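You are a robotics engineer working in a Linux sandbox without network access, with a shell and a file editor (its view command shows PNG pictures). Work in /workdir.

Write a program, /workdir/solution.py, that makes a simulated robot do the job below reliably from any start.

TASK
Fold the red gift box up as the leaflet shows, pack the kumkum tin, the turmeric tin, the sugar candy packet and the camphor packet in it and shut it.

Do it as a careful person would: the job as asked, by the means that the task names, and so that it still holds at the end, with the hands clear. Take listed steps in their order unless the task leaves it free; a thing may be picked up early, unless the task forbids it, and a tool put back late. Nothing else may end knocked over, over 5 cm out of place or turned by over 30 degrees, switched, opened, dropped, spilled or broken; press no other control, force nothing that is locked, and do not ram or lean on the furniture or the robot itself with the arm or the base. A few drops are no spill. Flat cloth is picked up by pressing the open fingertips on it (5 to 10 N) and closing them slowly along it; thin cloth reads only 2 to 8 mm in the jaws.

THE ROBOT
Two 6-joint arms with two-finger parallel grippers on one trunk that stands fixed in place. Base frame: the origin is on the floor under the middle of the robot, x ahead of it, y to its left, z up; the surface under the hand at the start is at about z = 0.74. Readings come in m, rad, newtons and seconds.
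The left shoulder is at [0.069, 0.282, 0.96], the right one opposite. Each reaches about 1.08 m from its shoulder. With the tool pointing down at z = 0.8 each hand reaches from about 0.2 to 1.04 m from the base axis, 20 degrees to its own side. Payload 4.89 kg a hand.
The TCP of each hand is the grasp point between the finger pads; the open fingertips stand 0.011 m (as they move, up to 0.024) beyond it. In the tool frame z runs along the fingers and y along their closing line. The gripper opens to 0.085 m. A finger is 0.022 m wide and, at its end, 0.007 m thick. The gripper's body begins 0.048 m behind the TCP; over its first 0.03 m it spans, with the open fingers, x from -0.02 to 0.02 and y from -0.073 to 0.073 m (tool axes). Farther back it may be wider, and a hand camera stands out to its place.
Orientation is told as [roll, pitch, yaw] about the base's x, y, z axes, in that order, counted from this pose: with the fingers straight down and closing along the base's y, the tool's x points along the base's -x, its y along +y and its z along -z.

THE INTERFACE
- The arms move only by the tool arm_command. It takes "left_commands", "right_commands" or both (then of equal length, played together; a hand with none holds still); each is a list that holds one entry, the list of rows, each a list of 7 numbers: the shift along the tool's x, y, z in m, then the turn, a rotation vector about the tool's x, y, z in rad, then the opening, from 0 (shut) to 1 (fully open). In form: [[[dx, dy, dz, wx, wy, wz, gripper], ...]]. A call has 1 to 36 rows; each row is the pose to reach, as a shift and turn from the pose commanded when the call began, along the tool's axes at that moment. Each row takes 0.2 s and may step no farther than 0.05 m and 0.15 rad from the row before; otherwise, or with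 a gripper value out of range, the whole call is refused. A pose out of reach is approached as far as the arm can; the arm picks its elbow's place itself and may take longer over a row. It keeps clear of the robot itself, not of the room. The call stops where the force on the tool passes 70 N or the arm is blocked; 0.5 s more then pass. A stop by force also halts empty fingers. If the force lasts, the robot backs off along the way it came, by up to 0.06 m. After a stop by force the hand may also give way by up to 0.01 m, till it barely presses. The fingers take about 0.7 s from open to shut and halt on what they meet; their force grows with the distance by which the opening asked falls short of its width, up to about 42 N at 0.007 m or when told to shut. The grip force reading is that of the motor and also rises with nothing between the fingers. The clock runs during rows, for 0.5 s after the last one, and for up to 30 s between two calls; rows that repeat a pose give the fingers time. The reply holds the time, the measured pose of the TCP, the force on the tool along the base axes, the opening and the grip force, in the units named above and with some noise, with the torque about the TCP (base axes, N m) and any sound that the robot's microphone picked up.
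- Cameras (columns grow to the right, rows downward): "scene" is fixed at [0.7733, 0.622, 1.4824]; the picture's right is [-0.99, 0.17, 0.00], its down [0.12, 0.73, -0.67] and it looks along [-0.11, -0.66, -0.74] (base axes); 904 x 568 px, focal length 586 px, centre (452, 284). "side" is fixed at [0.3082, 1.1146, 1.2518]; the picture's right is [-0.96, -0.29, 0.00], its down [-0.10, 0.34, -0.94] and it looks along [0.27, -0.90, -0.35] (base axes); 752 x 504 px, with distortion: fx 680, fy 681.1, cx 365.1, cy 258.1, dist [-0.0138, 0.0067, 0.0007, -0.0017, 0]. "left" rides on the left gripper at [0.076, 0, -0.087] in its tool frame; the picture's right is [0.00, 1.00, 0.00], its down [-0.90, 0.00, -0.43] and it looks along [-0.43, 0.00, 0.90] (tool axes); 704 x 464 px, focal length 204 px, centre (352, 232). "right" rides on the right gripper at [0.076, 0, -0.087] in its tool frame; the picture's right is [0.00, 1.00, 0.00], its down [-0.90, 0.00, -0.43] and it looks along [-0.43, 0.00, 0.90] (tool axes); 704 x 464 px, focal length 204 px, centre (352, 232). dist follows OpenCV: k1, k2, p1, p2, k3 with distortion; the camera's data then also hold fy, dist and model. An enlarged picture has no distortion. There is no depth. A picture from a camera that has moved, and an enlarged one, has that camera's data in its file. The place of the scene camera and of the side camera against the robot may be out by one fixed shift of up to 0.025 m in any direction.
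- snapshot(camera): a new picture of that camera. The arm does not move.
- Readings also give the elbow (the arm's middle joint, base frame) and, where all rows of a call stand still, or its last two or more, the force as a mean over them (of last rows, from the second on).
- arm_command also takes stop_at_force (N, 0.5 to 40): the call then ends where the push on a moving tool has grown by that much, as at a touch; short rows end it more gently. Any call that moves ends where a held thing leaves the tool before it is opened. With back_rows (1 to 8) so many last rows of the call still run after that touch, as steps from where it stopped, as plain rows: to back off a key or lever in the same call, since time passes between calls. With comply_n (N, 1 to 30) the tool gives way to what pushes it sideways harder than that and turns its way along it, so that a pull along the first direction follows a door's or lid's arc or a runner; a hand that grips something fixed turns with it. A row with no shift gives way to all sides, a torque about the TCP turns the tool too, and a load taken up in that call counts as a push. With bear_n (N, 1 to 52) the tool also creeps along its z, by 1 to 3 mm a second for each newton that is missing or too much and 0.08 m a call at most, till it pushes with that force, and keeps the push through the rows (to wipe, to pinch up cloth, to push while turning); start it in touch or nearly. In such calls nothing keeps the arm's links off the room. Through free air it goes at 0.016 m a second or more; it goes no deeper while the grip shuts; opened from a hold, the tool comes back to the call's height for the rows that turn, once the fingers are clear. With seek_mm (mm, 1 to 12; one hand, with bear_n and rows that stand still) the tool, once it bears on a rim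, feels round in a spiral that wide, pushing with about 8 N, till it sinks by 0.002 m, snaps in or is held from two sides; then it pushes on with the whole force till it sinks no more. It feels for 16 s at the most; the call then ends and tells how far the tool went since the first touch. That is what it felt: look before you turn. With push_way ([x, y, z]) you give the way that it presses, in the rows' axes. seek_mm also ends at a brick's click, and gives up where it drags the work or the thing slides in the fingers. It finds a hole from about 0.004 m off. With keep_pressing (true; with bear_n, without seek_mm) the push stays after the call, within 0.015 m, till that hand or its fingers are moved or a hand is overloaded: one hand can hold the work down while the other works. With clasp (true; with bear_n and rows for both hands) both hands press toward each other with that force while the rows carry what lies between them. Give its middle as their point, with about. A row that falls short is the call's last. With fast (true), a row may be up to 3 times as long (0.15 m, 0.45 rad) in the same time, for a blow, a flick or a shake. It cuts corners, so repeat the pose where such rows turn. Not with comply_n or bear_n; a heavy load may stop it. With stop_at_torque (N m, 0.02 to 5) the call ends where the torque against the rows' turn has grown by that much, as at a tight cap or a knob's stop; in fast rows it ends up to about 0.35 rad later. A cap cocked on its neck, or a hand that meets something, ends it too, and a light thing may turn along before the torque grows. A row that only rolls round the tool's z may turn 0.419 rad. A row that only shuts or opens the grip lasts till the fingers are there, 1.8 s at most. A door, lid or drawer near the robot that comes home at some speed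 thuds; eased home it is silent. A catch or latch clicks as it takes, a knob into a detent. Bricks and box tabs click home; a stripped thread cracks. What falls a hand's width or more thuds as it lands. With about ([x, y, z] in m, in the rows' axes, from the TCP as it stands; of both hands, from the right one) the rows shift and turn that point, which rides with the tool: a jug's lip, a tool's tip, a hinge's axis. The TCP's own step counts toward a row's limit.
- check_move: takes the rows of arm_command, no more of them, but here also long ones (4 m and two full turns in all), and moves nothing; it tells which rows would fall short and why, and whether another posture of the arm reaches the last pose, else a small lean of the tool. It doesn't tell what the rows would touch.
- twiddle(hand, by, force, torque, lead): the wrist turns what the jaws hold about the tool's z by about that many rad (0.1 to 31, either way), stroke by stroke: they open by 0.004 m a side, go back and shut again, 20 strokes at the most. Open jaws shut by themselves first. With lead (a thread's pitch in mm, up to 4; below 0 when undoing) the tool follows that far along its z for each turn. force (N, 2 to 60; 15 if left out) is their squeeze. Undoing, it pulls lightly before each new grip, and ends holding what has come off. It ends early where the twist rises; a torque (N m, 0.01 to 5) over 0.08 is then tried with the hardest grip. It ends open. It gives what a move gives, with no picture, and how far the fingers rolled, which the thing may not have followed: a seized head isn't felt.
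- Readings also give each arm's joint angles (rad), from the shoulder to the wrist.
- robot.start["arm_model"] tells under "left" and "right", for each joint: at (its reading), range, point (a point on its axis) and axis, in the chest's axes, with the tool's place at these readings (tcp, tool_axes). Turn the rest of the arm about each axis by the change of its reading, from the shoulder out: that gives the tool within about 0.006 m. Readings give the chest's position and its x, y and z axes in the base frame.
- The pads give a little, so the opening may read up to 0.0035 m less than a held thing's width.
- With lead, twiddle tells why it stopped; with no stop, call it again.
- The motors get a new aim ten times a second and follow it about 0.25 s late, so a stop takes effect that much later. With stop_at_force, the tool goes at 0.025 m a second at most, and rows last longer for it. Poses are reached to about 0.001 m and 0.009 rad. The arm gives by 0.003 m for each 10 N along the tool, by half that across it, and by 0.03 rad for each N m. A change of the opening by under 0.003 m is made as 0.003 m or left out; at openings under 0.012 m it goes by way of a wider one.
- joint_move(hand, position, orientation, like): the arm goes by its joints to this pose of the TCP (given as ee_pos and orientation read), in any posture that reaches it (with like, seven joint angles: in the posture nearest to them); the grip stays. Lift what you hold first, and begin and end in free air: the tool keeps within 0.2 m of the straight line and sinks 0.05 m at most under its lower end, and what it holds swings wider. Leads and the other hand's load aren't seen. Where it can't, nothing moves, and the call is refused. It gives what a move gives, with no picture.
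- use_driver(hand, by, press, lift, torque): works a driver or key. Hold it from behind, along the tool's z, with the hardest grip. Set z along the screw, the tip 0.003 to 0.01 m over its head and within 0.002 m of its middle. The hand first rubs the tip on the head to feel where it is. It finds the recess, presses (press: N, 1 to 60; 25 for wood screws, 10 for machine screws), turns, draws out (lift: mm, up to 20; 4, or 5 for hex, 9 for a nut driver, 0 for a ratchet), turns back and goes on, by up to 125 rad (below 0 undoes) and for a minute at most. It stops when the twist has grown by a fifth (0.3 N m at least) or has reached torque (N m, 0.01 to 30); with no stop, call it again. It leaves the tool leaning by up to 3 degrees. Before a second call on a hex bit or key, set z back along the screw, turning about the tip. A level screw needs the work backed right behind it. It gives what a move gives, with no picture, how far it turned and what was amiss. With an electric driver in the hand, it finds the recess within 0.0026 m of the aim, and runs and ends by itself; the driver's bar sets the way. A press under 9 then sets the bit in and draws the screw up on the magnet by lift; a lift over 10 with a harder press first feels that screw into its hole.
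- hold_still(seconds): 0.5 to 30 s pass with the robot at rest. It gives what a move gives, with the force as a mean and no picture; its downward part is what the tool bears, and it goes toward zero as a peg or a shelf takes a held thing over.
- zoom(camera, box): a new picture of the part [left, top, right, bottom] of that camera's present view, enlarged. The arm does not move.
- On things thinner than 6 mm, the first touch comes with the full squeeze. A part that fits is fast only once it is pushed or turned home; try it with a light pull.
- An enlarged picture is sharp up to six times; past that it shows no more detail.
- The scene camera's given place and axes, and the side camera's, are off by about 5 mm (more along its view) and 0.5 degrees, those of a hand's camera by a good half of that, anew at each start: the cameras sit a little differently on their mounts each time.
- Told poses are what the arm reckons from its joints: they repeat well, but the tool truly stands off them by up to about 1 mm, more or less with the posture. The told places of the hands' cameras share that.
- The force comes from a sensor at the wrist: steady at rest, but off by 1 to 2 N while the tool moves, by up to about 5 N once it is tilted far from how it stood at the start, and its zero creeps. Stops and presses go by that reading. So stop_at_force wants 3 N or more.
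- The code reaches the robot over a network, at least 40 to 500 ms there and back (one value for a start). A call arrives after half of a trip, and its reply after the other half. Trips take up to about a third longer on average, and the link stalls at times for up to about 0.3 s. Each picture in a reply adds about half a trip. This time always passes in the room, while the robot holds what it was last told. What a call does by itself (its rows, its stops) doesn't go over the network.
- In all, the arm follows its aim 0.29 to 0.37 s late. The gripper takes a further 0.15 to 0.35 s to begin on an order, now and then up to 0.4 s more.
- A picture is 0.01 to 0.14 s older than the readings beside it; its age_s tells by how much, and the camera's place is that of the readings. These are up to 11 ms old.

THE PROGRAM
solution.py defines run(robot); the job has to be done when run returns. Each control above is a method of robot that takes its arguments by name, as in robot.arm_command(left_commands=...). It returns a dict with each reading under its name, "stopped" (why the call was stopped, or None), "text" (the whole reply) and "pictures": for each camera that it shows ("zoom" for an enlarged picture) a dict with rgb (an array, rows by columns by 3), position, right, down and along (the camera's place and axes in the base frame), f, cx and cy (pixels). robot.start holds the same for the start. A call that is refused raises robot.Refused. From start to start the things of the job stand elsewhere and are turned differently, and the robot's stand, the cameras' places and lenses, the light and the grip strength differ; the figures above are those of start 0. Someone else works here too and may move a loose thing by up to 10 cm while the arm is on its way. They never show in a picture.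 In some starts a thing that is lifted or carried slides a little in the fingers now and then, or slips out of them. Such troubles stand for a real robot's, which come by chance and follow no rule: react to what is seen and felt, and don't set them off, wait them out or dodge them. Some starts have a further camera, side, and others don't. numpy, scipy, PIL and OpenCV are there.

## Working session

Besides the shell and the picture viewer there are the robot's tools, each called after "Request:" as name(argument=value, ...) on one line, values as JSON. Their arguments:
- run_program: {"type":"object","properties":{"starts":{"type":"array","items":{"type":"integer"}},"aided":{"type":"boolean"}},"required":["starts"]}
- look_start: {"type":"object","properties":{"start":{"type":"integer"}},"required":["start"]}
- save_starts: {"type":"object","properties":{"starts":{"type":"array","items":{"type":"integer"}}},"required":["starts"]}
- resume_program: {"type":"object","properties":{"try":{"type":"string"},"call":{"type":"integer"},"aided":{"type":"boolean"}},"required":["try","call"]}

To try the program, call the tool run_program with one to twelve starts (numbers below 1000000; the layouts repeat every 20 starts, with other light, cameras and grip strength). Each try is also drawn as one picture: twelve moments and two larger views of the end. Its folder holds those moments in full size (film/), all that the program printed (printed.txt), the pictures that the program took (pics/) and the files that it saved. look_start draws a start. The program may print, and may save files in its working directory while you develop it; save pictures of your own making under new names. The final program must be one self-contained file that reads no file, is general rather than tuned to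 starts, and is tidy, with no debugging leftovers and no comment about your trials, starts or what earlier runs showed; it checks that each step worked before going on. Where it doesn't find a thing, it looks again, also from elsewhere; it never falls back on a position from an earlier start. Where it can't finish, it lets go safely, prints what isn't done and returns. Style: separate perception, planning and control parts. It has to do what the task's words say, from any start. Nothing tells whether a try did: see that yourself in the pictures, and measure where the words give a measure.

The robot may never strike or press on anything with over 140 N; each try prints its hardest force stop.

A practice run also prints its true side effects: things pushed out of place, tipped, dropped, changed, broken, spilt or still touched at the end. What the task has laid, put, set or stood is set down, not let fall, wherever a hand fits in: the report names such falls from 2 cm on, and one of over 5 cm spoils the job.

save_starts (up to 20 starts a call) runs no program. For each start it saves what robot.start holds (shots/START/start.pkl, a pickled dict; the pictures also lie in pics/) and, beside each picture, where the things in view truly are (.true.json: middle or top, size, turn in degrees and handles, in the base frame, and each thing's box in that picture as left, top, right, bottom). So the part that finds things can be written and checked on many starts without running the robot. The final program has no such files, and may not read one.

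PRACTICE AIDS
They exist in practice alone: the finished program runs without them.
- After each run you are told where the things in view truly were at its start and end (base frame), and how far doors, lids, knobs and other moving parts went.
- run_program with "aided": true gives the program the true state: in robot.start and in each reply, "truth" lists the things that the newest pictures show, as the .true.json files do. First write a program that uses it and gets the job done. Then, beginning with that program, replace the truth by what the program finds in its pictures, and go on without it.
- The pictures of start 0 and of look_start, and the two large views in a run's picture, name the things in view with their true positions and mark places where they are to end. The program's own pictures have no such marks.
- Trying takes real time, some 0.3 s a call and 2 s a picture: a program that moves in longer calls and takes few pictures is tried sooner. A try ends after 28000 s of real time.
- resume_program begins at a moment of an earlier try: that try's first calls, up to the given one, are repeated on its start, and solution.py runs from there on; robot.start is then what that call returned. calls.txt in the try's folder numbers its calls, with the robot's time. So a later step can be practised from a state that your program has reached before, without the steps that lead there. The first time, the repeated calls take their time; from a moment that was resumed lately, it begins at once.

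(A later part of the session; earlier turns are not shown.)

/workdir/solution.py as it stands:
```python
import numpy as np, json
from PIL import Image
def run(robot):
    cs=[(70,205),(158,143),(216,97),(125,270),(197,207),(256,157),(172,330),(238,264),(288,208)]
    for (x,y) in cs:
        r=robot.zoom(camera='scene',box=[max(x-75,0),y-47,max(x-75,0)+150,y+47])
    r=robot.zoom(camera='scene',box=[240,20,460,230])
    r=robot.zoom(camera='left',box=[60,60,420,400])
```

View /workdir/tmp/leaf.png

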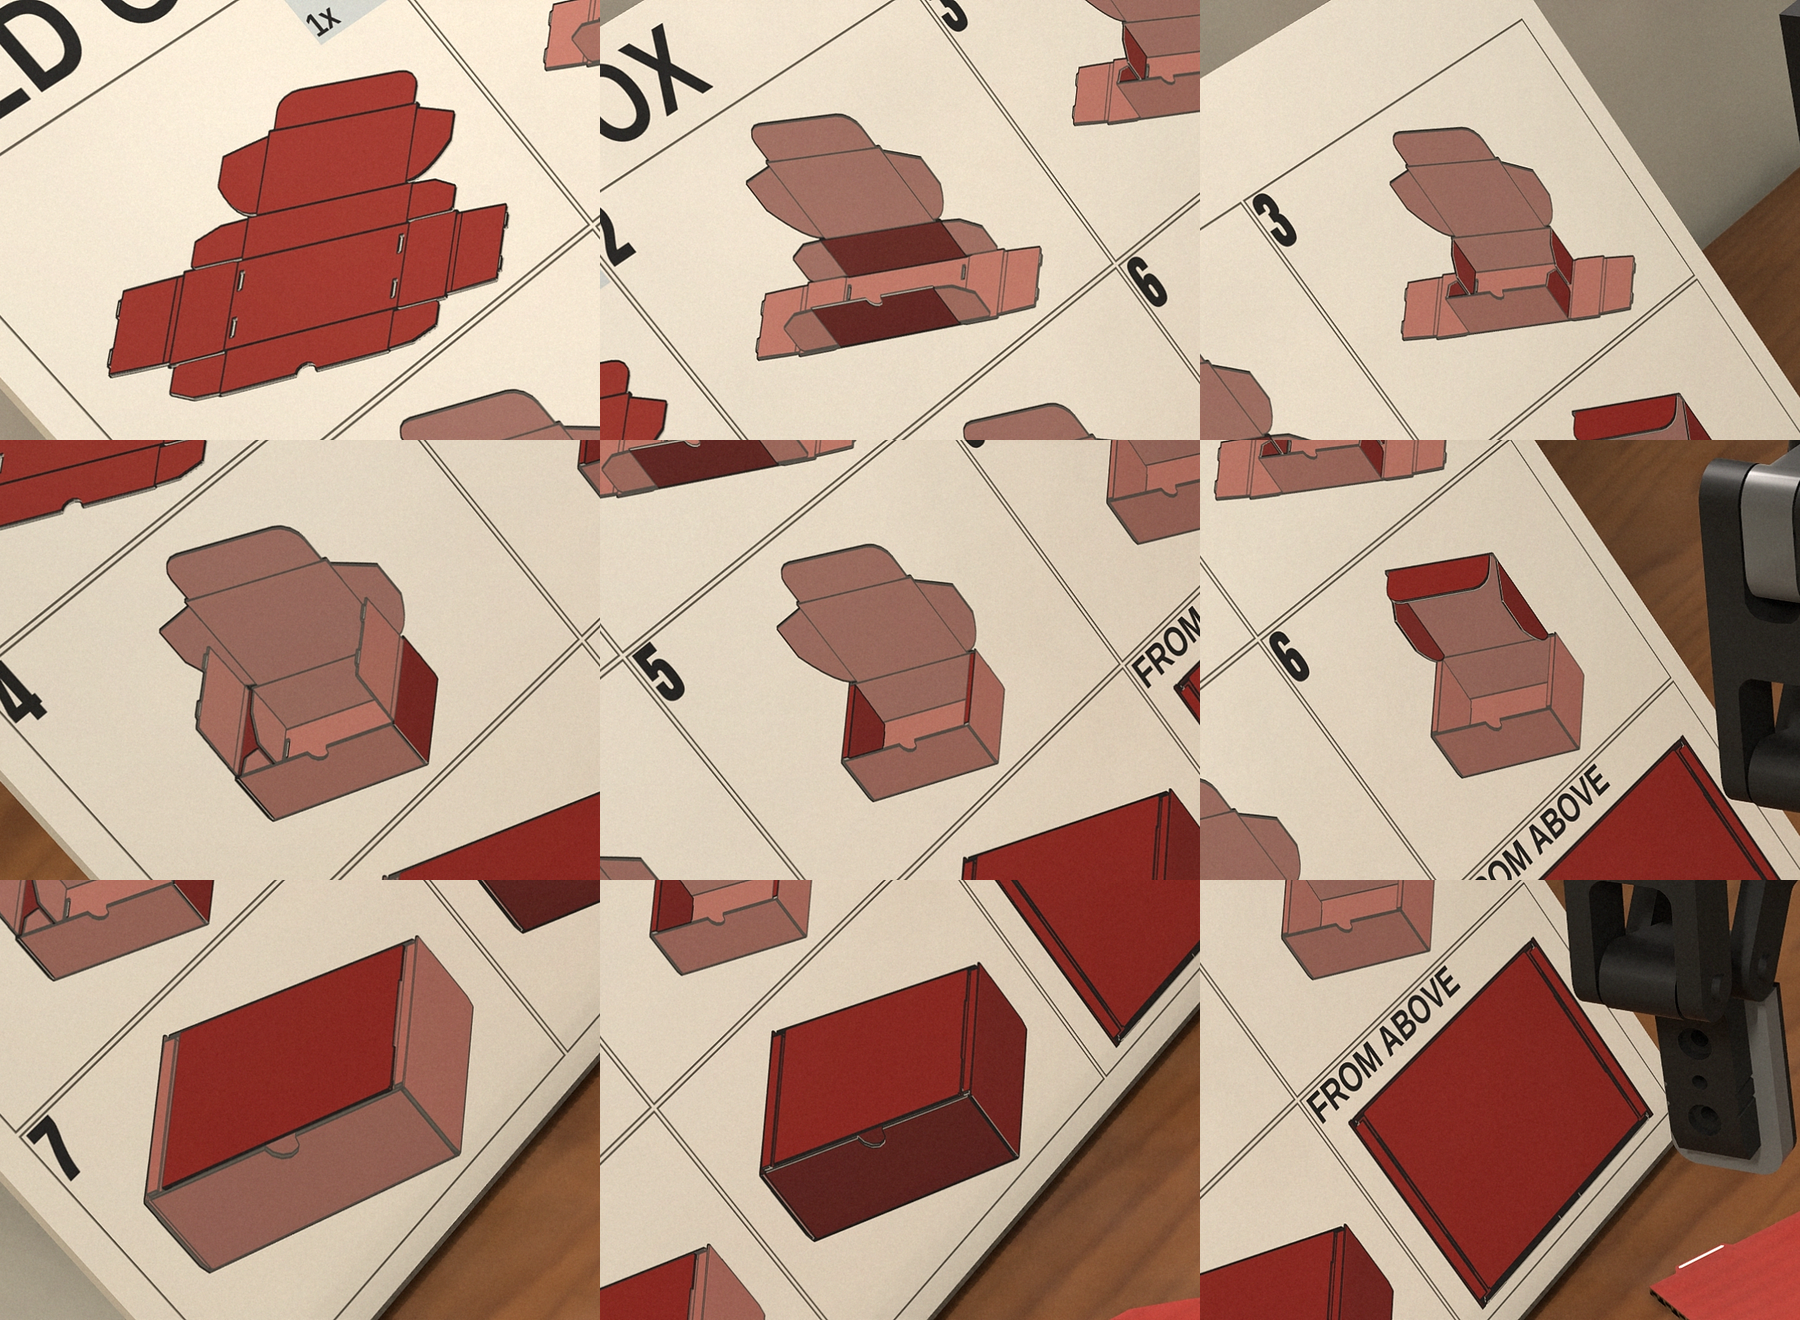

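```bash
mkdir -p /workdir/dev; cd /workdir; cat > dev/lib.py <<'EOF'
import json, math, pickle
import numpy as np, cv2
from scipy.spatial.transform import Rotation as Rot
from PIL import Image
np.set_printoptions(precision=4, suppress=True, linewidth=160)
R0 = np.diag([-1.0, 1.0, -1.0])
TABLE = 0.74
def rot(axis, a):
    axis = np.asarray(axis, float)
    return Rot.from_rotvec(axis / np.linalg.norm(axis) * a).as_matrix()
def Rz(a): return rot([0, 0, 1], a)
def Ry(a): return rot([0, 1, 0], a)
def Rx(a): return rot([1, 0, 0], a)
def rpy(o): return Rot.from_euler('xyz', o).as_matrix() @ R0
def to_rpy(R): return Rot.from_matrix(R @ R0.T).as_euler('xyz')
D = math.radians
class Rig:
    def __init__(s, robot):
        s.robot = robot; s.last = robot.start; s.n = 0
        s.cmd = {}; s.grip = {}
        for h in ('left', 'right'):
            s.sync(h); s.grip[h] = min(1.0, max(0.0, s.last[h + '_grip_width'] / 0.085))
            if s.grip[h] > .97: s.grip[h] = 1.0
        s.truth = {}; s.note(robot.start)
    def note(s, r):
        for t in r.get('truth') or []: s.truth[t['name'].replace('red gift box ', '')] = t
    def pose(s, h): return np.array(s.last[h + '_ee_pos']), rpy(s.last[h + '_orientation'])
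    def force(s, h): return np.array(s.last.get(h + '_mean force', s.last[h + '_force']))
    def sync(s, h): s.cmd[h] = s.pose(h)
    def dense(s, h, way, step, turn):
        out = []; p, R = s.cmd[h]; g = s.grip[h]
        for w in way:
            q, Q = np.array(w[0], float), w[1]; g2 = w[2] if len(w) > 2 else g
            rv = Rot.from_matrix(R.T @ Q).as_rotvec()
            n = max(1, int(math.ceil(max(np.linalg.norm(q - p) / step, np.linalg.norm(rv) / turn) - 1e-6)))
            for i in range(1, n + 1):
                out.append((p + (q - p) * i / n, R @ Rot.from_rotvec(rv * i / n).as_matrix(), g2))
            p, R, g = q, Q, g2
        return out
    def go(s, step=0.04, turn=0.14, opts=None, **ways):
        paths = {h: s.dense(h, w, step, turn) for h, w in ways.items()}
        n = max(len(p) for p in paths.values())
        for h in paths: paths[h] += [paths[h][-1]] * (n - len(paths[h]))
        for i in range(0, n, 36):
            kw = dict(opts or {})
            for h, P in paths.items():
                p, R = s.cmd[h]
                kw[h + '_commands'] = [[[*map(float, R.T @ (q - p)), *map(float, Rot.from_matrix(R.T @ Q).as_rotvec()), float(g)] for q, Q, g in P[i:i + 36]]]
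            s.last = s.robot.arm_command(**kw); s.note(s.last); s.n += 1
            for h, P in paths.items():
                e = P[i:i + 36][-1]; s.cmd[h] = e[:2]; s.grip[h] = e[2]
            if s.last['stopped']:
                print('STOP', s.n, s.last['stopped'])
                for h in paths: s.sync(h)
                return s.last['stopped']
    def rel(s, h, d, **k):
        p, R = s.cmd[h]; return s.go(**{h: [(p + np.array(d), R)]}, **k)
    def setgrip(s, **g): s.go(**{h: [(*s.cmd[h], v)] for h, v in g.items()})
    def still(s, t=0.5):
        s.last = s.robot.hold_still(seconds=t); s.note(s.last); s.n += 1
    def snap(s, cam):
        r = s.robot.snapshot(camera=cam); s.note(r); s.n += 1
        return r['pictures'][cam]
    def zoom(s, cam, box):
        r = s.robot.zoom(camera=cam, box=[int(b) for b in box]); s.note(r); s.n += 1
        return r['pictures']['zoom']
    def zoom_at(s, cam, pic, P, half):
        u, v = project(pic, P); z = (np.array(P) - pic['position']) @ pic['along']; w = half * pic['f'] / z
        H, W = pic['rgb'].shape[:2]; hh = w * H / W
        return s.zoom(cam, [max(0, u - w), max(0, v - hh), min(W, u + w), min(H, v + hh)])
    def show(s, tag, *hs):
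        for h in hs or ('left', 'right'):
            p, R = s.pose(h)
            print(f'[{s.n}] {tag} t={s.last["time_s"]} {h} p={p} err={(p - s.cmd[h][0]) * 1000} F={s.force(h)} w={s.last[h + "_grip_width"]}')
    def angles(s, tag=''):
        print(f'[{s.n}] {tag}', {k.replace('left ', 'L ').replace('right ', 'R '): t['now'] for k, t in s.truth.items() if 'now' in t and abs(t['now']) > 0.5}, s.truth['red gift box']['centre'], s.truth['red gift box']['yaw'], s.truth['red gift box']['tilt'])
def project(pic, P):
    d = np.asarray(P, float) - pic['position']; z = d @ pic['along']
    return np.stack([pic['cx'] + pic['f'] * (d @ pic['right']) / z, pic['cy'] + pic['f'] * (d @ pic['down']) / z], -1)
def backproject(pic, uv, z):
    uv = np.asarray(uv, float)
    d = pic['along'] + (uv[..., :1] - pic['cx']) / pic['f'] * pic['right'] + (uv[..., 1:] - pic['cy']) / pic['f'] * pic['down']
    return pic['position'] + d * (z - pic['position'][2]) / d[..., 2:]
def loadpic(path):
    j = json.load(open(path + '.json')); j = {k: np.array(v) if isinstance(v, list) else v for k, v in j.items()}
    j['rgb'] = np.asarray(Image.open(path + '.png').convert('RGB')); return j
EOF
cat > dev/mk.sh <<'EOF'
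#!/bin/bash
cd /workdir; cat "$@" > solution.py; python3 -m py_compile solution.py
EOF
chmod +x dev/mk.sh
cat > dev/e1.py <<'EOF'
def run(robot):
    g = Rig(robot)
    b = g.truth['red gift box']; c = np.array(b['centre']); yaw = D(b['yaw']); B = Rz(yaw)
    mid = c + B @ [0, 0.08, 0]
    g.go(right=[([0.55, -0.45, 1.0], R0)])
    R = Ry(D(25.4)) @ R0
    cam = np.array([0.076, 0, -0.087])
    g.go(left=[(mid + [0, 0, 0.36] - R @ cam, R)])
    g.show('over', 'left')
    pic = g.snap('left'); print(pic['along'])
    g.zoom_at('left', pic, mid, 0.36)
    for q in [(-0.13, 0, 0), (0.13, 0, 0), (-0.08, 0.18, 0), (0.08, 0.18, 0), (0,-0.05,0)]:
        P = c + B @ q
        g.go(left=[(P + [0.02, 0, 0.30] - R @ cam, R)])
        pic = g.snap('left')
        g.zoom_at('left', pic, P, 0.17)
    # the right gripper, seen by the left camera
    Rl = Rx(D(-64.6)) @ Rz(D(-90)) @ R0
    print(Rl @ [-0.43, 0, 0.9])
    g.go(left=[([0.55, 0.15, 1.05], R0)])
    g.go(left=[([0.55, 0.0, 0.95], Rl)], right=[([0.55, -0.3, 0.95], R0)])
    for a, gr in [(0, 1), (0, 0), (90, 0), (90, 1), (90, .5)]:
        g.go(right=[([0.55, -0.3, 0.95], Rz(D(a)) @ R0, gr)] * 5)
        g.show('grip')
        pic = g.snap('left')
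        g.zoom_at('left', pic, [0.55, -0.3, 1.02], 0.18)
        g.zoom_at('left', pic, [0.55, -0.3, 0.96], 0.11)
EOF
dev/mk.sh dev/lib.py dev/e1.py
```

```text
(no output)
```

Request:
run_program(starts=[1], aided=true)

```text
start 1: the program ran to its end; ended at 50 s after 41 calls; force stops 0; side effects: none; picture: runs/004_start1/film.png
truly, at the start (base frame, m): red gift box middle [0.602, -0.115, 0.741], turned -29.0 degrees; kumkum tin middle [0.464, 0.101, 0.752], turned 82.0 degrees; red gift box inside top [0.604, -0.112, 0.743], turned -29.0 degrees; turmeric tin middle [0.549, 0.193, 0.752], turned -101.0 degrees; sugar candy packet middle [0.689, -0.398, 0.752], turned -158.0 degrees; camphor packet middle [0.511, -0.415, 0.751], turned 54.0 degrees; red gift box left lid wing middle [0.594, 0.081, 0.741], turned to 0.0 degrees (shut 90.0, open 0.0); red gift box lid middle [0.683, 0.03, 0.741], turned to -0.0 degrees (shut 90.0, open 0.0); red gift box left back ear middle [0.542, 0.013, 0.741], turned to 0.0 degrees (shut 90.0, open 0.0); red gift box tuck flap middle [0.721, 0.099, 0.741], turned to -0.0 degrees (shut 90.0, open 0.0); red gift box back wall middle [0.643, -0.042, 0.741], turned to -0.0 degrees (shut 90.0, open 0.0); red gift box right lid wing middle [0.772, -0.019, 0.741], turned to 0.0 degrees (shut 90.0, open 0.0); red gift box left outer wall middle [0.496, -0.056, 0.741], turned to -0.0 degrees (shut 90.0, open 0.0); red gift box left wall top middle [0.469, -0.041, 0.741], turned to 0.0 degrees (shut 90.0, open 0.0); red gift box left inner wall middle [0.443, -0.027, 0.741], turned to 0.0 degrees (shut 90.0, open 0.0); red gift box right back ear middle [0.742, -0.099, 0.741], turned to 0.0 degrees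 (shut 90.0, open 0.0)
truly, at the end (base frame, m): red gift box middle [0.602, -0.115, 0.741], turned -29.0 degrees; kumkum tin middle [0.464, 0.101, 0.752], turned 82.0 degrees; red gift box inside top [0.604, -0.112, 0.743], turned -29.0 degrees; turmeric tin middle [0.549, 0.193, 0.752], turned -101.0 degrees; sugar candy packet middle [0.689, -0.398, 0.752], turned -158.0 degrees; camphor packet middle [0.511, -0.415, 0.751], turned 54.0 degrees; red gift box left inner wall middle [0.443, -0.027, 0.741], turned to 0.0 degrees (shut 90.0, open 0.0); red gift box left wall top middle [0.469, -0.041, 0.741], turned to 0.0 degrees (shut 90.0, open 0.0); red gift box left back ear middle [0.542, 0.013, 0.741], turned to 0.0 degrees (shut 90.0, open 0.0); red gift box front wall middle [0.561, -0.189, 0.741], turned to 0.0 degrees (shut 90.0, open 0.0); red gift box left outer wall middle [0.496, -0.056, 0.741], turned to -0.0 degrees (shut 90.0, open 0.0); red gift box right front ear middle [0.662, -0.244, 0.741], turned to -0.0 degrees (shut 90.0, open 0.0); red gift box left lid wing middle [0.594, 0.081, 0.741], turned to 0.0 degrees (shut 90.0, open 0.0); red gift box left front ear middle [0.461, -0.132, 0.741], turned to -0.0 degrees (shut 90.0, open 0.0); red gift box right outer wall middle [0.707, -0.174, 0.741], turned to -0.0 degrees (shut 90.0, open 0.0); red gift box right wall top middle [0.734, -0.189, 0.741], turned to 0.0 degrees (shut 90.0, open 0.0)
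truly, parts that move: red gift box left lid wing turns from 90 (shut) to 0 (open) degrees: 0 at the start, 0 to 0 on the way, 0 at the end; red gift box lid turns from 90 (shut) to 0 (open) degrees: -0 at the start, -0 to -0 on the way, -0 at the end; red gift box left back ear turns from 90 (shut) to 0 (open) degrees: 0 at the start, 0 to 0 on the way, 0 at the end; red gift box tuck flap turns from 90 (shut) to 0 (open) degrees: -0 at the start, -0 to -0 on the way, -0 at the end; red gift box back wall turns from 90 (shut) to 0 (open) degrees: -0 at the start, -0 to -0 on the way, -0 at the end; red gift box right lid wing turns from 90 (shut) to 0 (open) degrees: 0 at the start, 0 to 0 on the way, 0 at the end; red gift box left outer wall turns from 90 (shut) to 0 (open) degrees: -0 at the start, -0 to -0 on the way, -0 at the end; red gift box left wall top turns from 90 (shut) to 0 (open) degrees: 0 at the start, 0 to 0 on the way, 0 at the end
[2] over t=3.4 left p=[ 0.6723 -0.0452  0.9895] err=[ 0.1791 -0.1696 -0.3108] F=[ 0.7 -1.   0.7] w=0.0851
[ 0.0025 -0.0038 -1.    ]
[ 0.     -0.9974  0.0024]
[22] grip t=28.7 left p=[0.4446 0.0577 0.948 ] err=[-105.4   57.7   -2. ] F=[ 0.16  4.49 -2.02] w=0.0851
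[22] grip t=28.7 right p=[ 0.5499 -0.3004  0.9496] err=[-0.1 -0.4 -0.4] F=[ 0.82 -0.23 -0.28] w=0.0851
[26] grip t=33.3 left p=[0.4445 0.0578 0.948 ] err=[-105.5   57.8   -2. ] F=[ 0.16  4.52 -2.06] w=0.0851
[26] grip t=33.3 right p=[ 0.5498 -0.3002  0.9497] err=[-0.2 -0.2 -0.3] F=[0.9  0.   0.22] w=0.0
[30] grip t=39.0 left p=[0.4445 0.0578 0.948 ] err=[-105.5   57.8   -2. ] F=[ 0.19  4.57 -2.06] w=0.0851
[30] grip t=39.0 right p=[ 0.5498 -0.3001  0.9498] err=[-0.2 -0.1 -0.2] F=[ 0.81 -0.21 -0.43] w=0.0
[34] grip t=43.7 left p=[0.4445 0.0578 0.948 ] err=[-105.5   57.8   -2. ] F=[ 0.24  4.55 -2.05] w=0.0851
[34] grip t=43.7 right p=[ 0.5498 -0.3001  0.9498] err=[-0.2 -0.1 -0.2] F=[ 0.84 -0.19 -0.43] w=0.0851
[38] grip t=47.9 left p=[0.4445 0.0578 0.948 ] err=[-105.5   57.8   -2. ] F=[ 0.24  4.51 -2.04] w=0.0851
[38] grip t=47.9 right p=[ 0.5498 -0.3001  0.9498] err=[-0.2 -0.1 -0.2] F=[ 0.83 -0.17 -0.47] w=0.0424
```

```bash
cd /workdir; r=$(ls -d runs/* | tail -1); cat $r/printed.txt; ls $r/pics | grep png | tr '\n' ' '
```

```text
[2] over t=3.4 left p=[ 0.6723 -0.0452  0.9895] err=[ 0.1791 -0.1696 -0.3108] F=[ 0.7 -1.   0.7] w=0.0851
[ 0.0025 -0.0038 -1.    ]
[ 0.     -0.9974  0.0024]
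[22] grip t=28.7 left p=[0.4446 0.0577 0.948 ] err=[-105.4   57.7   -2. ] F=[ 0.16  4.49 -2.02] w=0.0851
[22] grip t=28.7 right p=[ 0.5499 -0.3004  0.9496] err=[-0.1 -0.4 -0.4] F=[ 0.82 -0.23 -0.28] w=0.0851
[26] grip t=33.3 left p=[0.4445 0.0578 0.948 ] err=[-105.5   57.8   -2. ] F=[ 0.16  4.52 -2.06] w=0.0851
[26] grip t=33.3 right p=[ 0.5498 -0.3002  0.9497] err=[-0.2 -0.2 -0.3] F=[0.9  0.   0.22] w=0.0
[30] grip t=39.0 left p=[0.4445 0.0578 0.948 ] err=[-105.5   57.8   -2. ] F=[ 0.19  4.57 -2.06] w=0.0851
[30] grip t=39.0 right p=[ 0.5498 -0.3001  0.9498] err=[-0.2 -0.1 -0.2] F=[ 0.81 -0.21 -0.43] w=0.0
[34] grip t=43.7 left p=[0.4445 0.0578 0.948 ] err=[-105.5   57.8   -2. ] F=[ 0.24  4.55 -2.05] w=0.0851
[34] grip t=43.7 right p=[ 0.5498 -0.3001  0.9498] err=[-0.2 -0.1 -0.2] F=[ 0.84 -0.19 -0.43] w=0.0851
[38] grip t=47.9 left p=[0.4445 0.0578 0.948 ] err=[-105.5   57.8   -2. ] F=[ 0.24  4.51 -2.04] w=0.0851
[38] grip t=47.9 right p=[ 0.5498 -0.3001  0.9498] err=[-0.2 -0.1 -0.2] F=[ 0.83 -0.17 -0.47] w=0.0424
000_left.png 000_right.png 000_scene.png 000_side.png 003_left.png 004_zoom.png 007_left.png 008_zoom.png 010_left.png 011_zoom.png 014_left.png 015_zoom.png 017_left.png 018_zoom.png 021_left.png 022_zoom.png 027_left.png 028_zoom.png 029_zoom.png 032_left.png 033_zoom.png 034_zoom.png 037_left.png 038_zoom.png 039_zoom.png 041_left.png 042_zoom.png 044_zoom.png 046_left.png 047_zoom.png 048_zoom.png 
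```

```bash
cd /workdir; cat > dev/rect.py <<'EOF'
import sys; sys.path.insert(0,'/workdir/dev')
from lib import *
import glob
# truth in box frame
pts={}
for s in range(20):
    for f in glob.glob(f'shots/{s}/pics/*.true.json'):
        th={t['name']:t for t in json.load(open(f))['things']}
        if 'red gift box' not in th: continue
        b=th['red gift box']; c=np.array(b['centre']); 
        far=[t for n,t in th.items() if 'axis' in t]
        yaw=D(b['yaw']); B=Rz(yaw)
        for n,t in th.items():
            if 'pivot' in t:
                pts.setdefault(n,[]).append(np.r_[B.T@(t['centre']-c),B.T@(t['pivot']-c),B.T@t['axis'], B.T@(t['handles'][0]-c) if 'handles' in t else np.zeros(3)])
for n in sorted(pts):
    a=np.mean(pts[n],0); print(n[13:].ljust(18),len(pts[n]),np.round(a[:2]*1000,1),'piv',np.round(a[3:5]*1000,1),np.round(a[6:8],1),np.round(a[9:11]*1000,1))
EOF
python3 dev/rect.py
python3 - <<'EOF'
import sys; sys.path.insert(0,'/workdir/dev')
from lib import *
pic=loadpic('/workdir/runs/004_start1/pics/004_zoom')
c=np.array([0.602,-0.115,0.743]);B=Rz(D(-29))
S=3000
xs=np.arange(-0.23,0.23,1/S);ys=np.arange(0.30,-0.13,-1/S)
X,Y=np.meshgrid(xs,ys);P=c+np.stack([X,Y,0*X],-1)@B.T
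uv=project(pic,P).astype('float32')
im=cv2.remap(pic['rgb'],uv[...,0]-.5,uv[...,1]-.5,cv2.INTER_CUBIC)
Image.fromarray(im).save('/workdir/tmp/a.png')
ims=[loadpic(f'/workdir/runs/004_start1/pics/{n}_zoom')['rgb'] for n in ['028','029','033','034','038','039','042','044']]
print([i.shape for i in ims])
W=np.vstack([np.hstack([cv2.resize(i,(600,396)) for i in ims[k:k+2]]) for k in (0,2,4,6)])
Image.fromarray((255*(W/255.)**.55).astype('uint8')).save('/workdir/tmp/b.png')
EOF
```

```text
back wall          44 [ 0.2 84.1] piv [ 0.  56.3] [ 1. -0.] [0. 0.]
front wall         40 [ -0.3 -83.6] piv [ -0.2 -56.4] [-1.  0.] [0. 0.]
left back ear      52 [-114.7   82.6] piv [-90.   84.6] [-0.  1.] [-134.4   78.7]
left front ear     48 [-115.   -82.4] piv [-90.2 -84.7] [0. 1.] [-134.7  -78.5]
left inner wall    52 [-182.1    0.5] piv [-155.2    0.4] [0. 1.] [-201.4    0.5]
left lid wing      56 [-102.1  167.6] piv [-82.2 164.9] [-0.  1.] [-120.2  179.6]
left outer wall    44 [-121.1    0.3] piv [-93.3   0.3] [0. 1.] [0. 0.]
left wall top      48 [-152.     0.5] piv [-148.4    0.3] [0. 1.] [0. 0.]
lid                60 [ -0.  166.4] piv [  0.1 111.6] [ 1. -0.] [0. 0.]
right back ear     48 [114.5  82.8] piv [89.6 84.8] [ 0. -1.] [134.2  78.8]
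right front ear    36 [114.4 -82.8] piv [ 89.6 -85. ] [-0. -1.] [134.2 -79.1]
right inner wall   60 [182.1  -0. ] piv [155.1  -0.1] [-0. -1.] [201.4  -0.2]
right lid wing     44 [102.  167.7] piv [ 82.  164.9] [-0. -1.] [120.1 179.5]
right outer wall   48 [120.9  -0.1] piv [93.2 -0.1] [-0. -1.] [0. 0.]
right wall top     56 [151.7  -0.3] piv [148.2  -0.2] [-0. -1.] [0. 0.]
tuck flap          60 [  0.1 245.1] piv [ -0.1 221. ] [ 1. -0.] [  0.1 261.2]
[(464, 704, 3), (464, 704, 3), (464, 704, 3), (464, 704, 3), (464, 704, 3), (464, 704, 3), (464, 704, 3), (464, 704, 3)]
```

View /workdir/tmp/a.png

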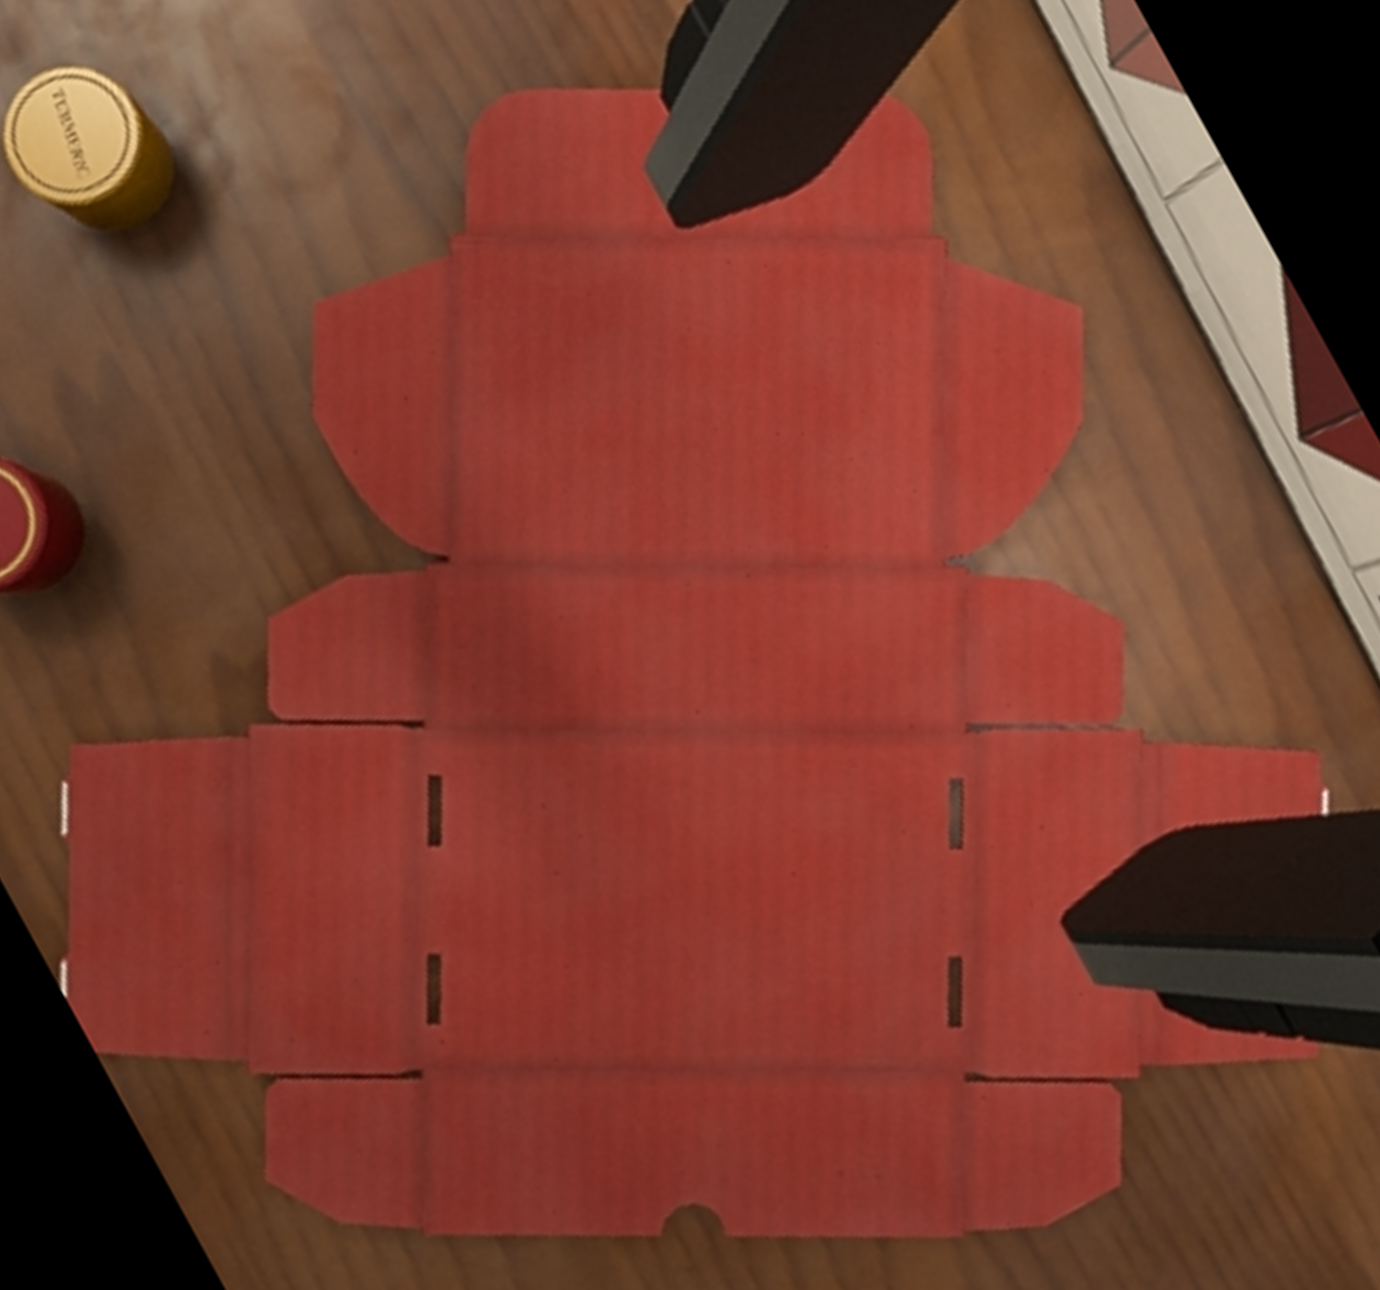

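View /workdir/tmp/b.png

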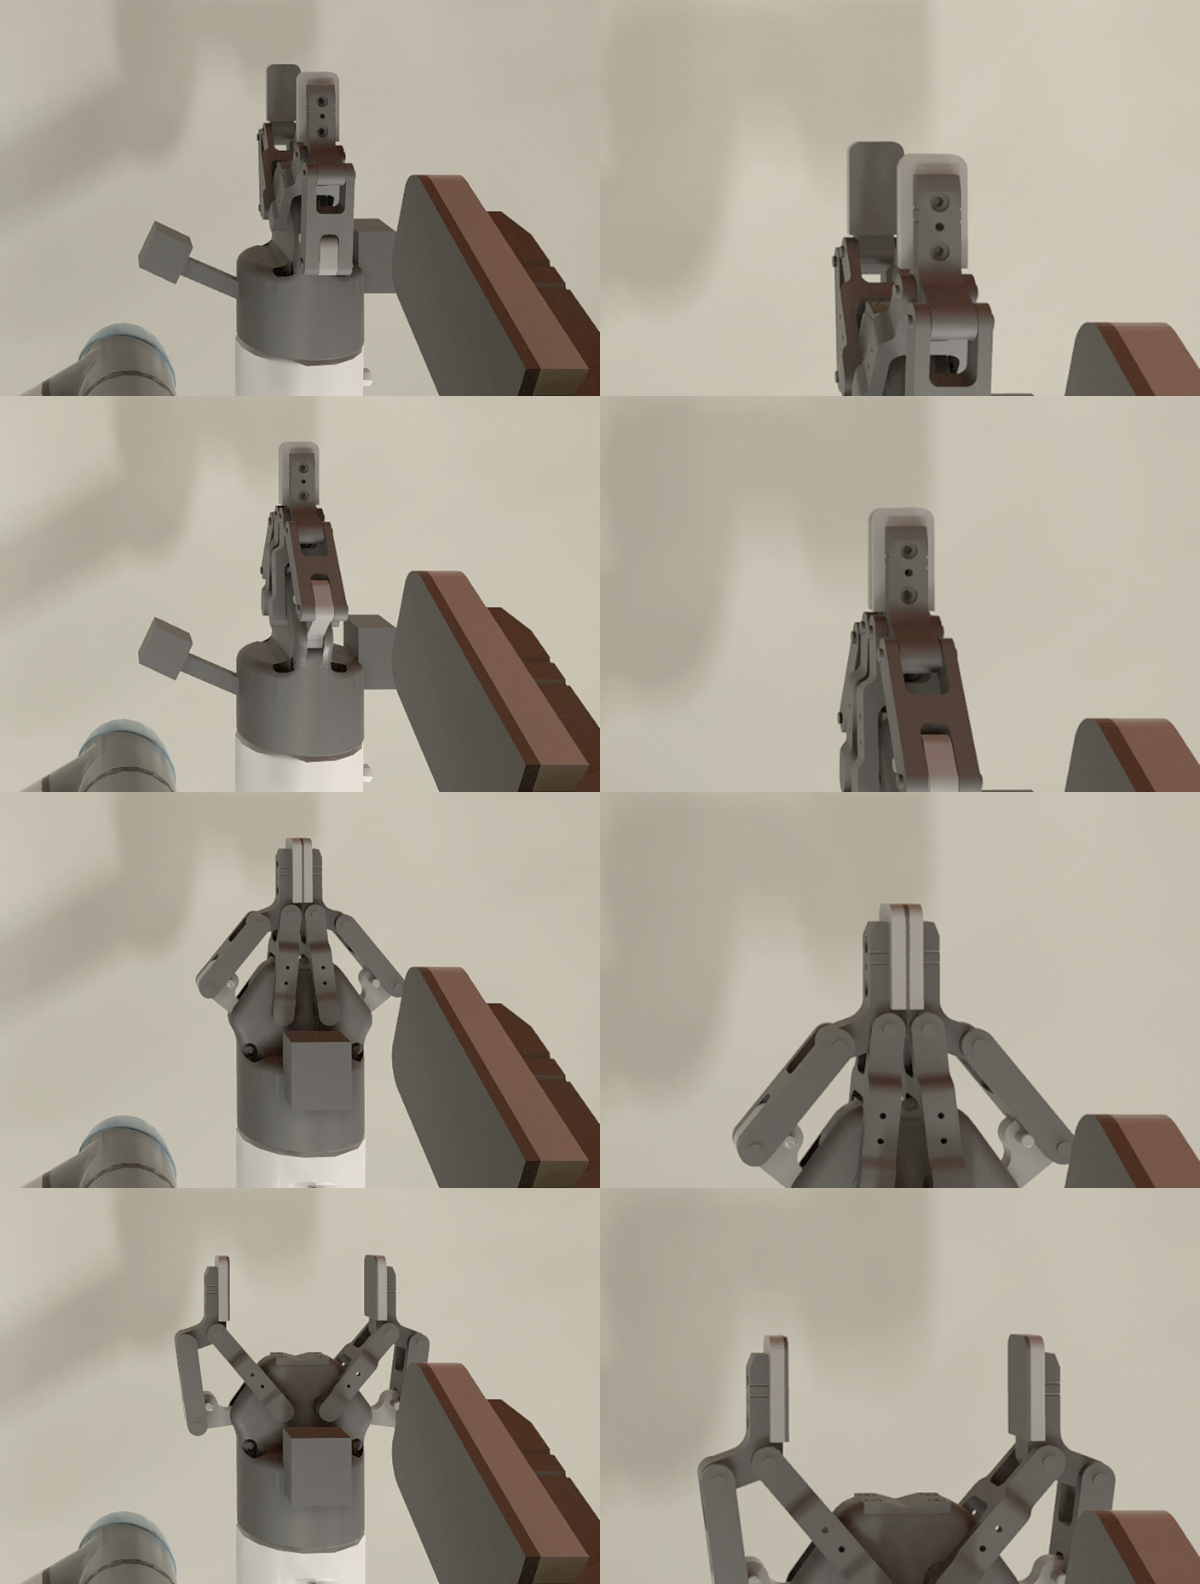

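```bash
cd /workdir; python3 - <<'EOF'
import sys; sys.path.insert(0,'/workdir/dev')
from lib import *
S=300
xs=np.arange(1.3,0.25,-1/S);ys=np.arange(0.65,-0.65,-1/S)
Y,X=np.meshgrid(ys,xs);P=np.stack([X,Y,0*X+.74],-1)
tiles=[]
for s in range(20):
    d=pickle.load(open(f'shots/{s}/start.pkl','rb'))
    out=np.zeros(X.shape+(3,),'uint8')
    for cam in ['scene','left','right']:
        pic=d['pictures'][cam]
        uv=project(pic,P).astype('float32')
        im=cv2.remap(pic['rgb'],uv[...,0],uv[...,1],cv2.INTER_LINEAR)
        ok=(im.max(-1)>45)
        if cam!='scene': ok&=(uv[...,1]<265)&((Y>0) if cam=='left' else (Y<=0))
        out[ok]=im[ok]
    for x in (0.4,0.6,0.8,1.0): out[int((1.3-x)*S),::4]=(0,255,255)
    out[::4,int(.65*S)]=(0,255,255)
    cv2.putText(out,str(s),(5,25),0,0.9,(0,255,0),2)
    tiles.append(out)
W=np.vstack([np.hstack(tiles[k*5:k*5+5]) for k in range(4)])
Image.fromarray(W).save('tmp/a.png')
EOF
```

```text
(no output)
```

View /workdir/tmp/a.png

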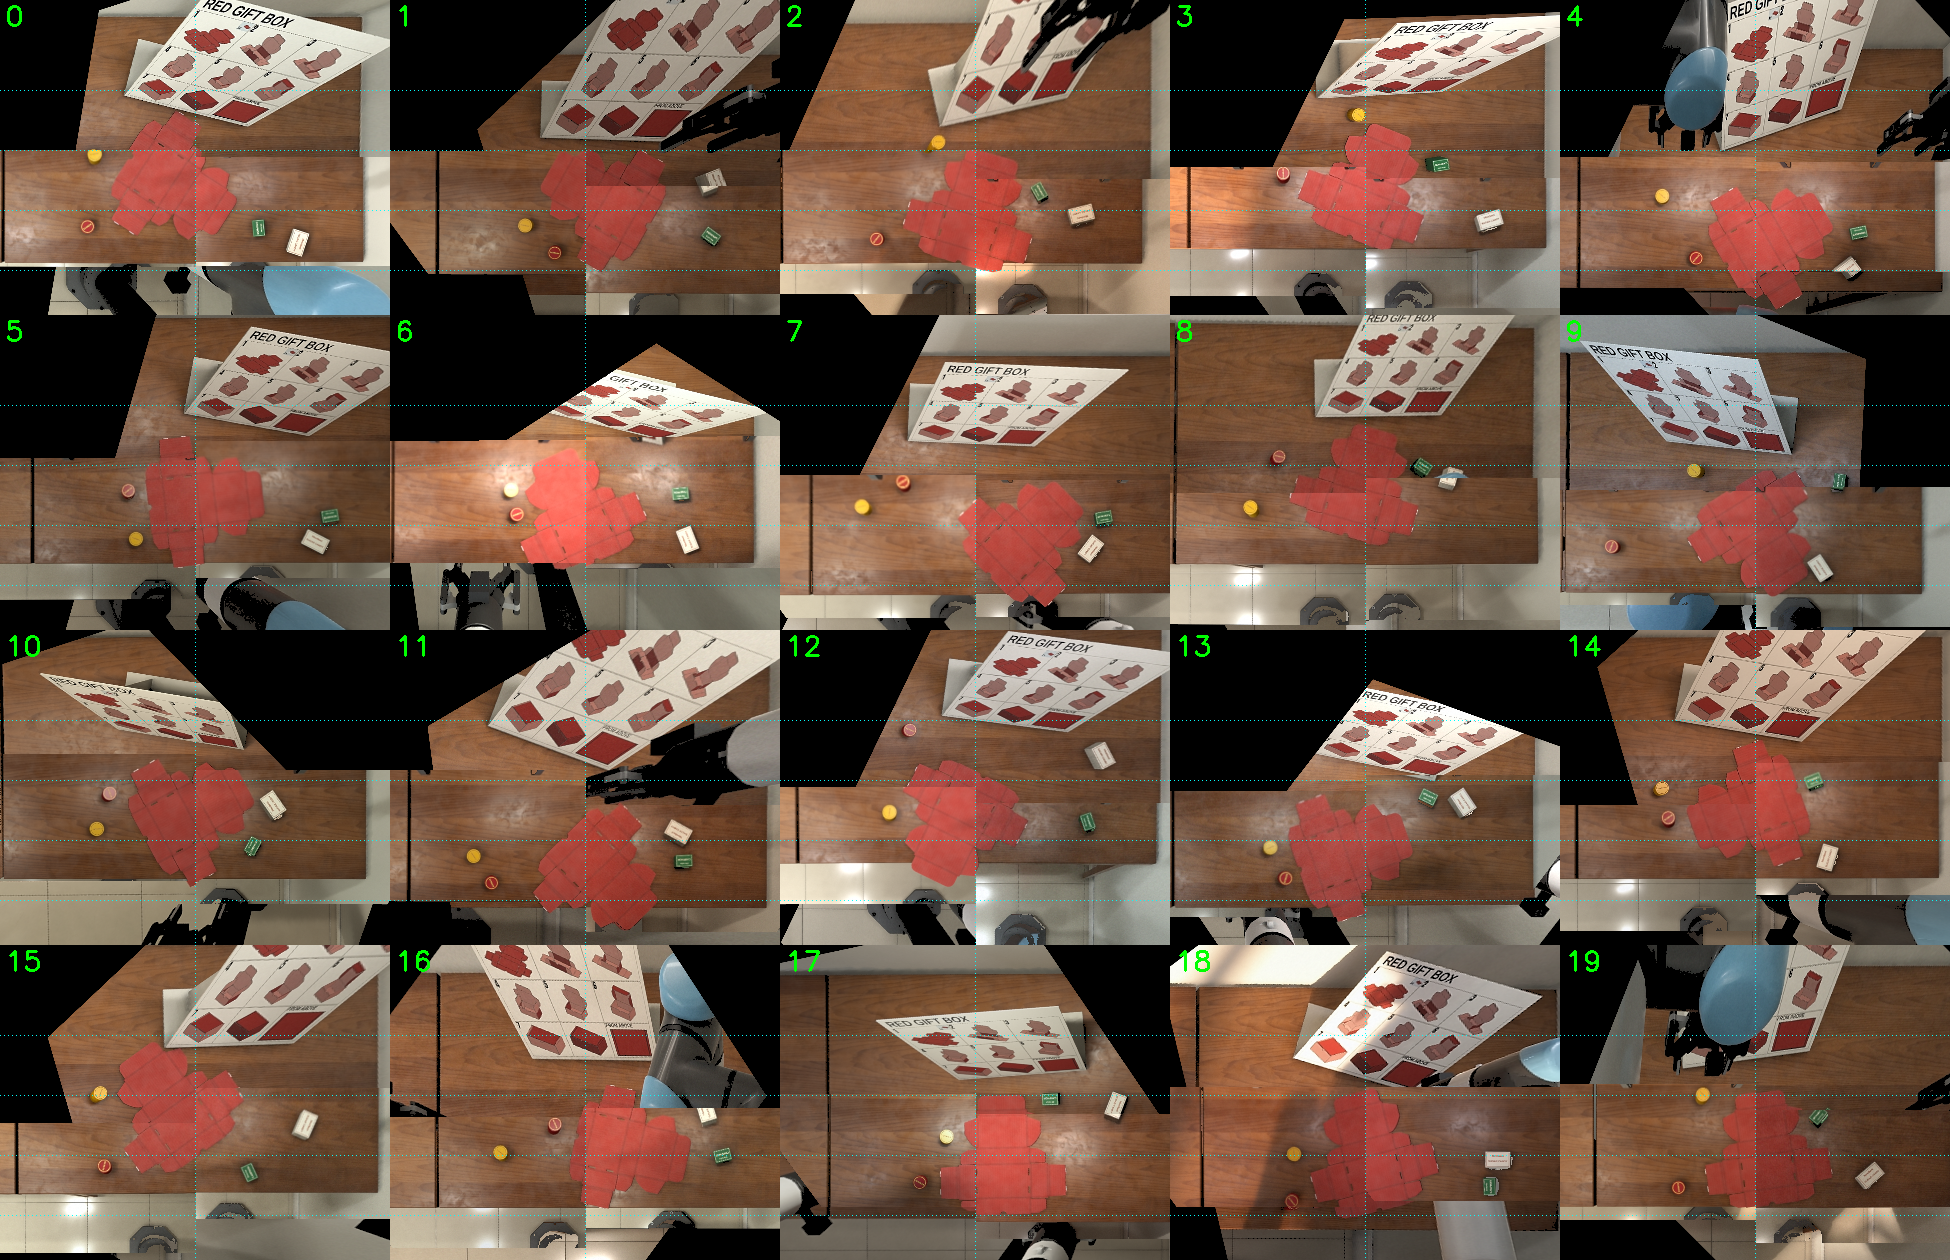

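```bash
cd /workdir; cat >> dev/lib.py <<'EOF'
def tiplen(g):
    w = 0.0854 * g
    return 0.011 + math.sqrt(0.0575 ** 2 - (0.037 - (0.0854 - w) / 2) ** 2) - 0.044
def T(P, R, g, off=(0, 0, 0)):
    """waypoint that puts the finger-end point (off from the middle of the tips) at P"""
    return (np.array(P, float) - R @ (np.array([0, 0, tiplen(g)]) + off), R, g)
def lean(toward, a):
    """rotation that leans the tool's body toward the given level direction"""
    return rot(np.cross([0, 0, 1], toward), a)
class Box:
    def __init__(s, c, yaw): s.c = np.array([c[0], c[1], TABLE]); s.yaw = yaw; s.B = Rz(yaw)
    def P(s, x, y, z): return s.c + s.B @ np.array([x, y, z]) / 1000
    def V(s, x, y, z=0): return s.B @ np.array([x, y, z], float)
    def loc(s, P): return s.B.T @ (P - s.c) * 1000
def truebox(g):
    b = g.truth['red gift box']; return Box(b['centre'], D(b['yaw']))
EOF
cat > dev/e2.py <<'EOF'
def run(robot):
    g = Rig(robot); b = truebox(g)
    Rr = lean(b.V(1, 0.6), D(30)) @ Rz(b.yaw + D(180)) @ R0
    Rl = Rz(b.yaw + D(90)) @ R0
    g.go(right=[T(b.P(50, 25, 150), Rr, 0)], left=[T(b.P(-45, -130, 150), Rl, 0)])
    g.go(right=[T(b.P(50, 25, 20), Rr, 0)], left=[T(b.P(-45, -130, 12), Rl, 0)])
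    g.show('above'); print(g.last['text'])
    g.rel('right', [0, 0, -0.03], opts=dict(stop_at_force=8)); g.show('hold', 'right'); print(g.last['text'])
    g.still(); g.show('hold', 'right')
    g.rel('left', [0, 0, -0.02], step=0.002, opts=dict(stop_at_force=3)); g.show('table', 'left')
    g.still(); g.show('table', 'left')
    print('tip', b.loc(g.pose('left')[0] + Rl @ [0, 0, tiplen(0)]))
    g.go(left=[T(b.P(-45, -130, 0.6), Rl, 0)] * 3); g.show('off table', 'left')
    for y in np.arange(-124, -119.9, 1):
        g.go(left=[T(b.P(-45, y, 0.6), Rl, 0)] * 3); g.show(f'y {y}')
    r = 111.3 - 56.3 - 1.0
    for a in (3, 6, 10, 15, 20, 30, 45):
        g.go(left=[T(b.P(-45, -56.3 - 11 - r * math.cos(D(a)) , 0.6 + r * math.sin(D(a)) * (1 if a < 20 else .9)), Rl, 0)] * 3, step=0.003); g.show(f'a {a}', 'left'); g.snap('left'); g.angles()
EOF
dev/mk.sh dev/lib.py dev/e2.py; cat > dev/last.sh <<'EOF'
#!/bin/bash
cd /workdir; r=$(ls -dt runs/* | head -1); echo $r; cat $r/printed.txt
EOF
chmod +x dev/last.sh
```

```text
(no output)
```

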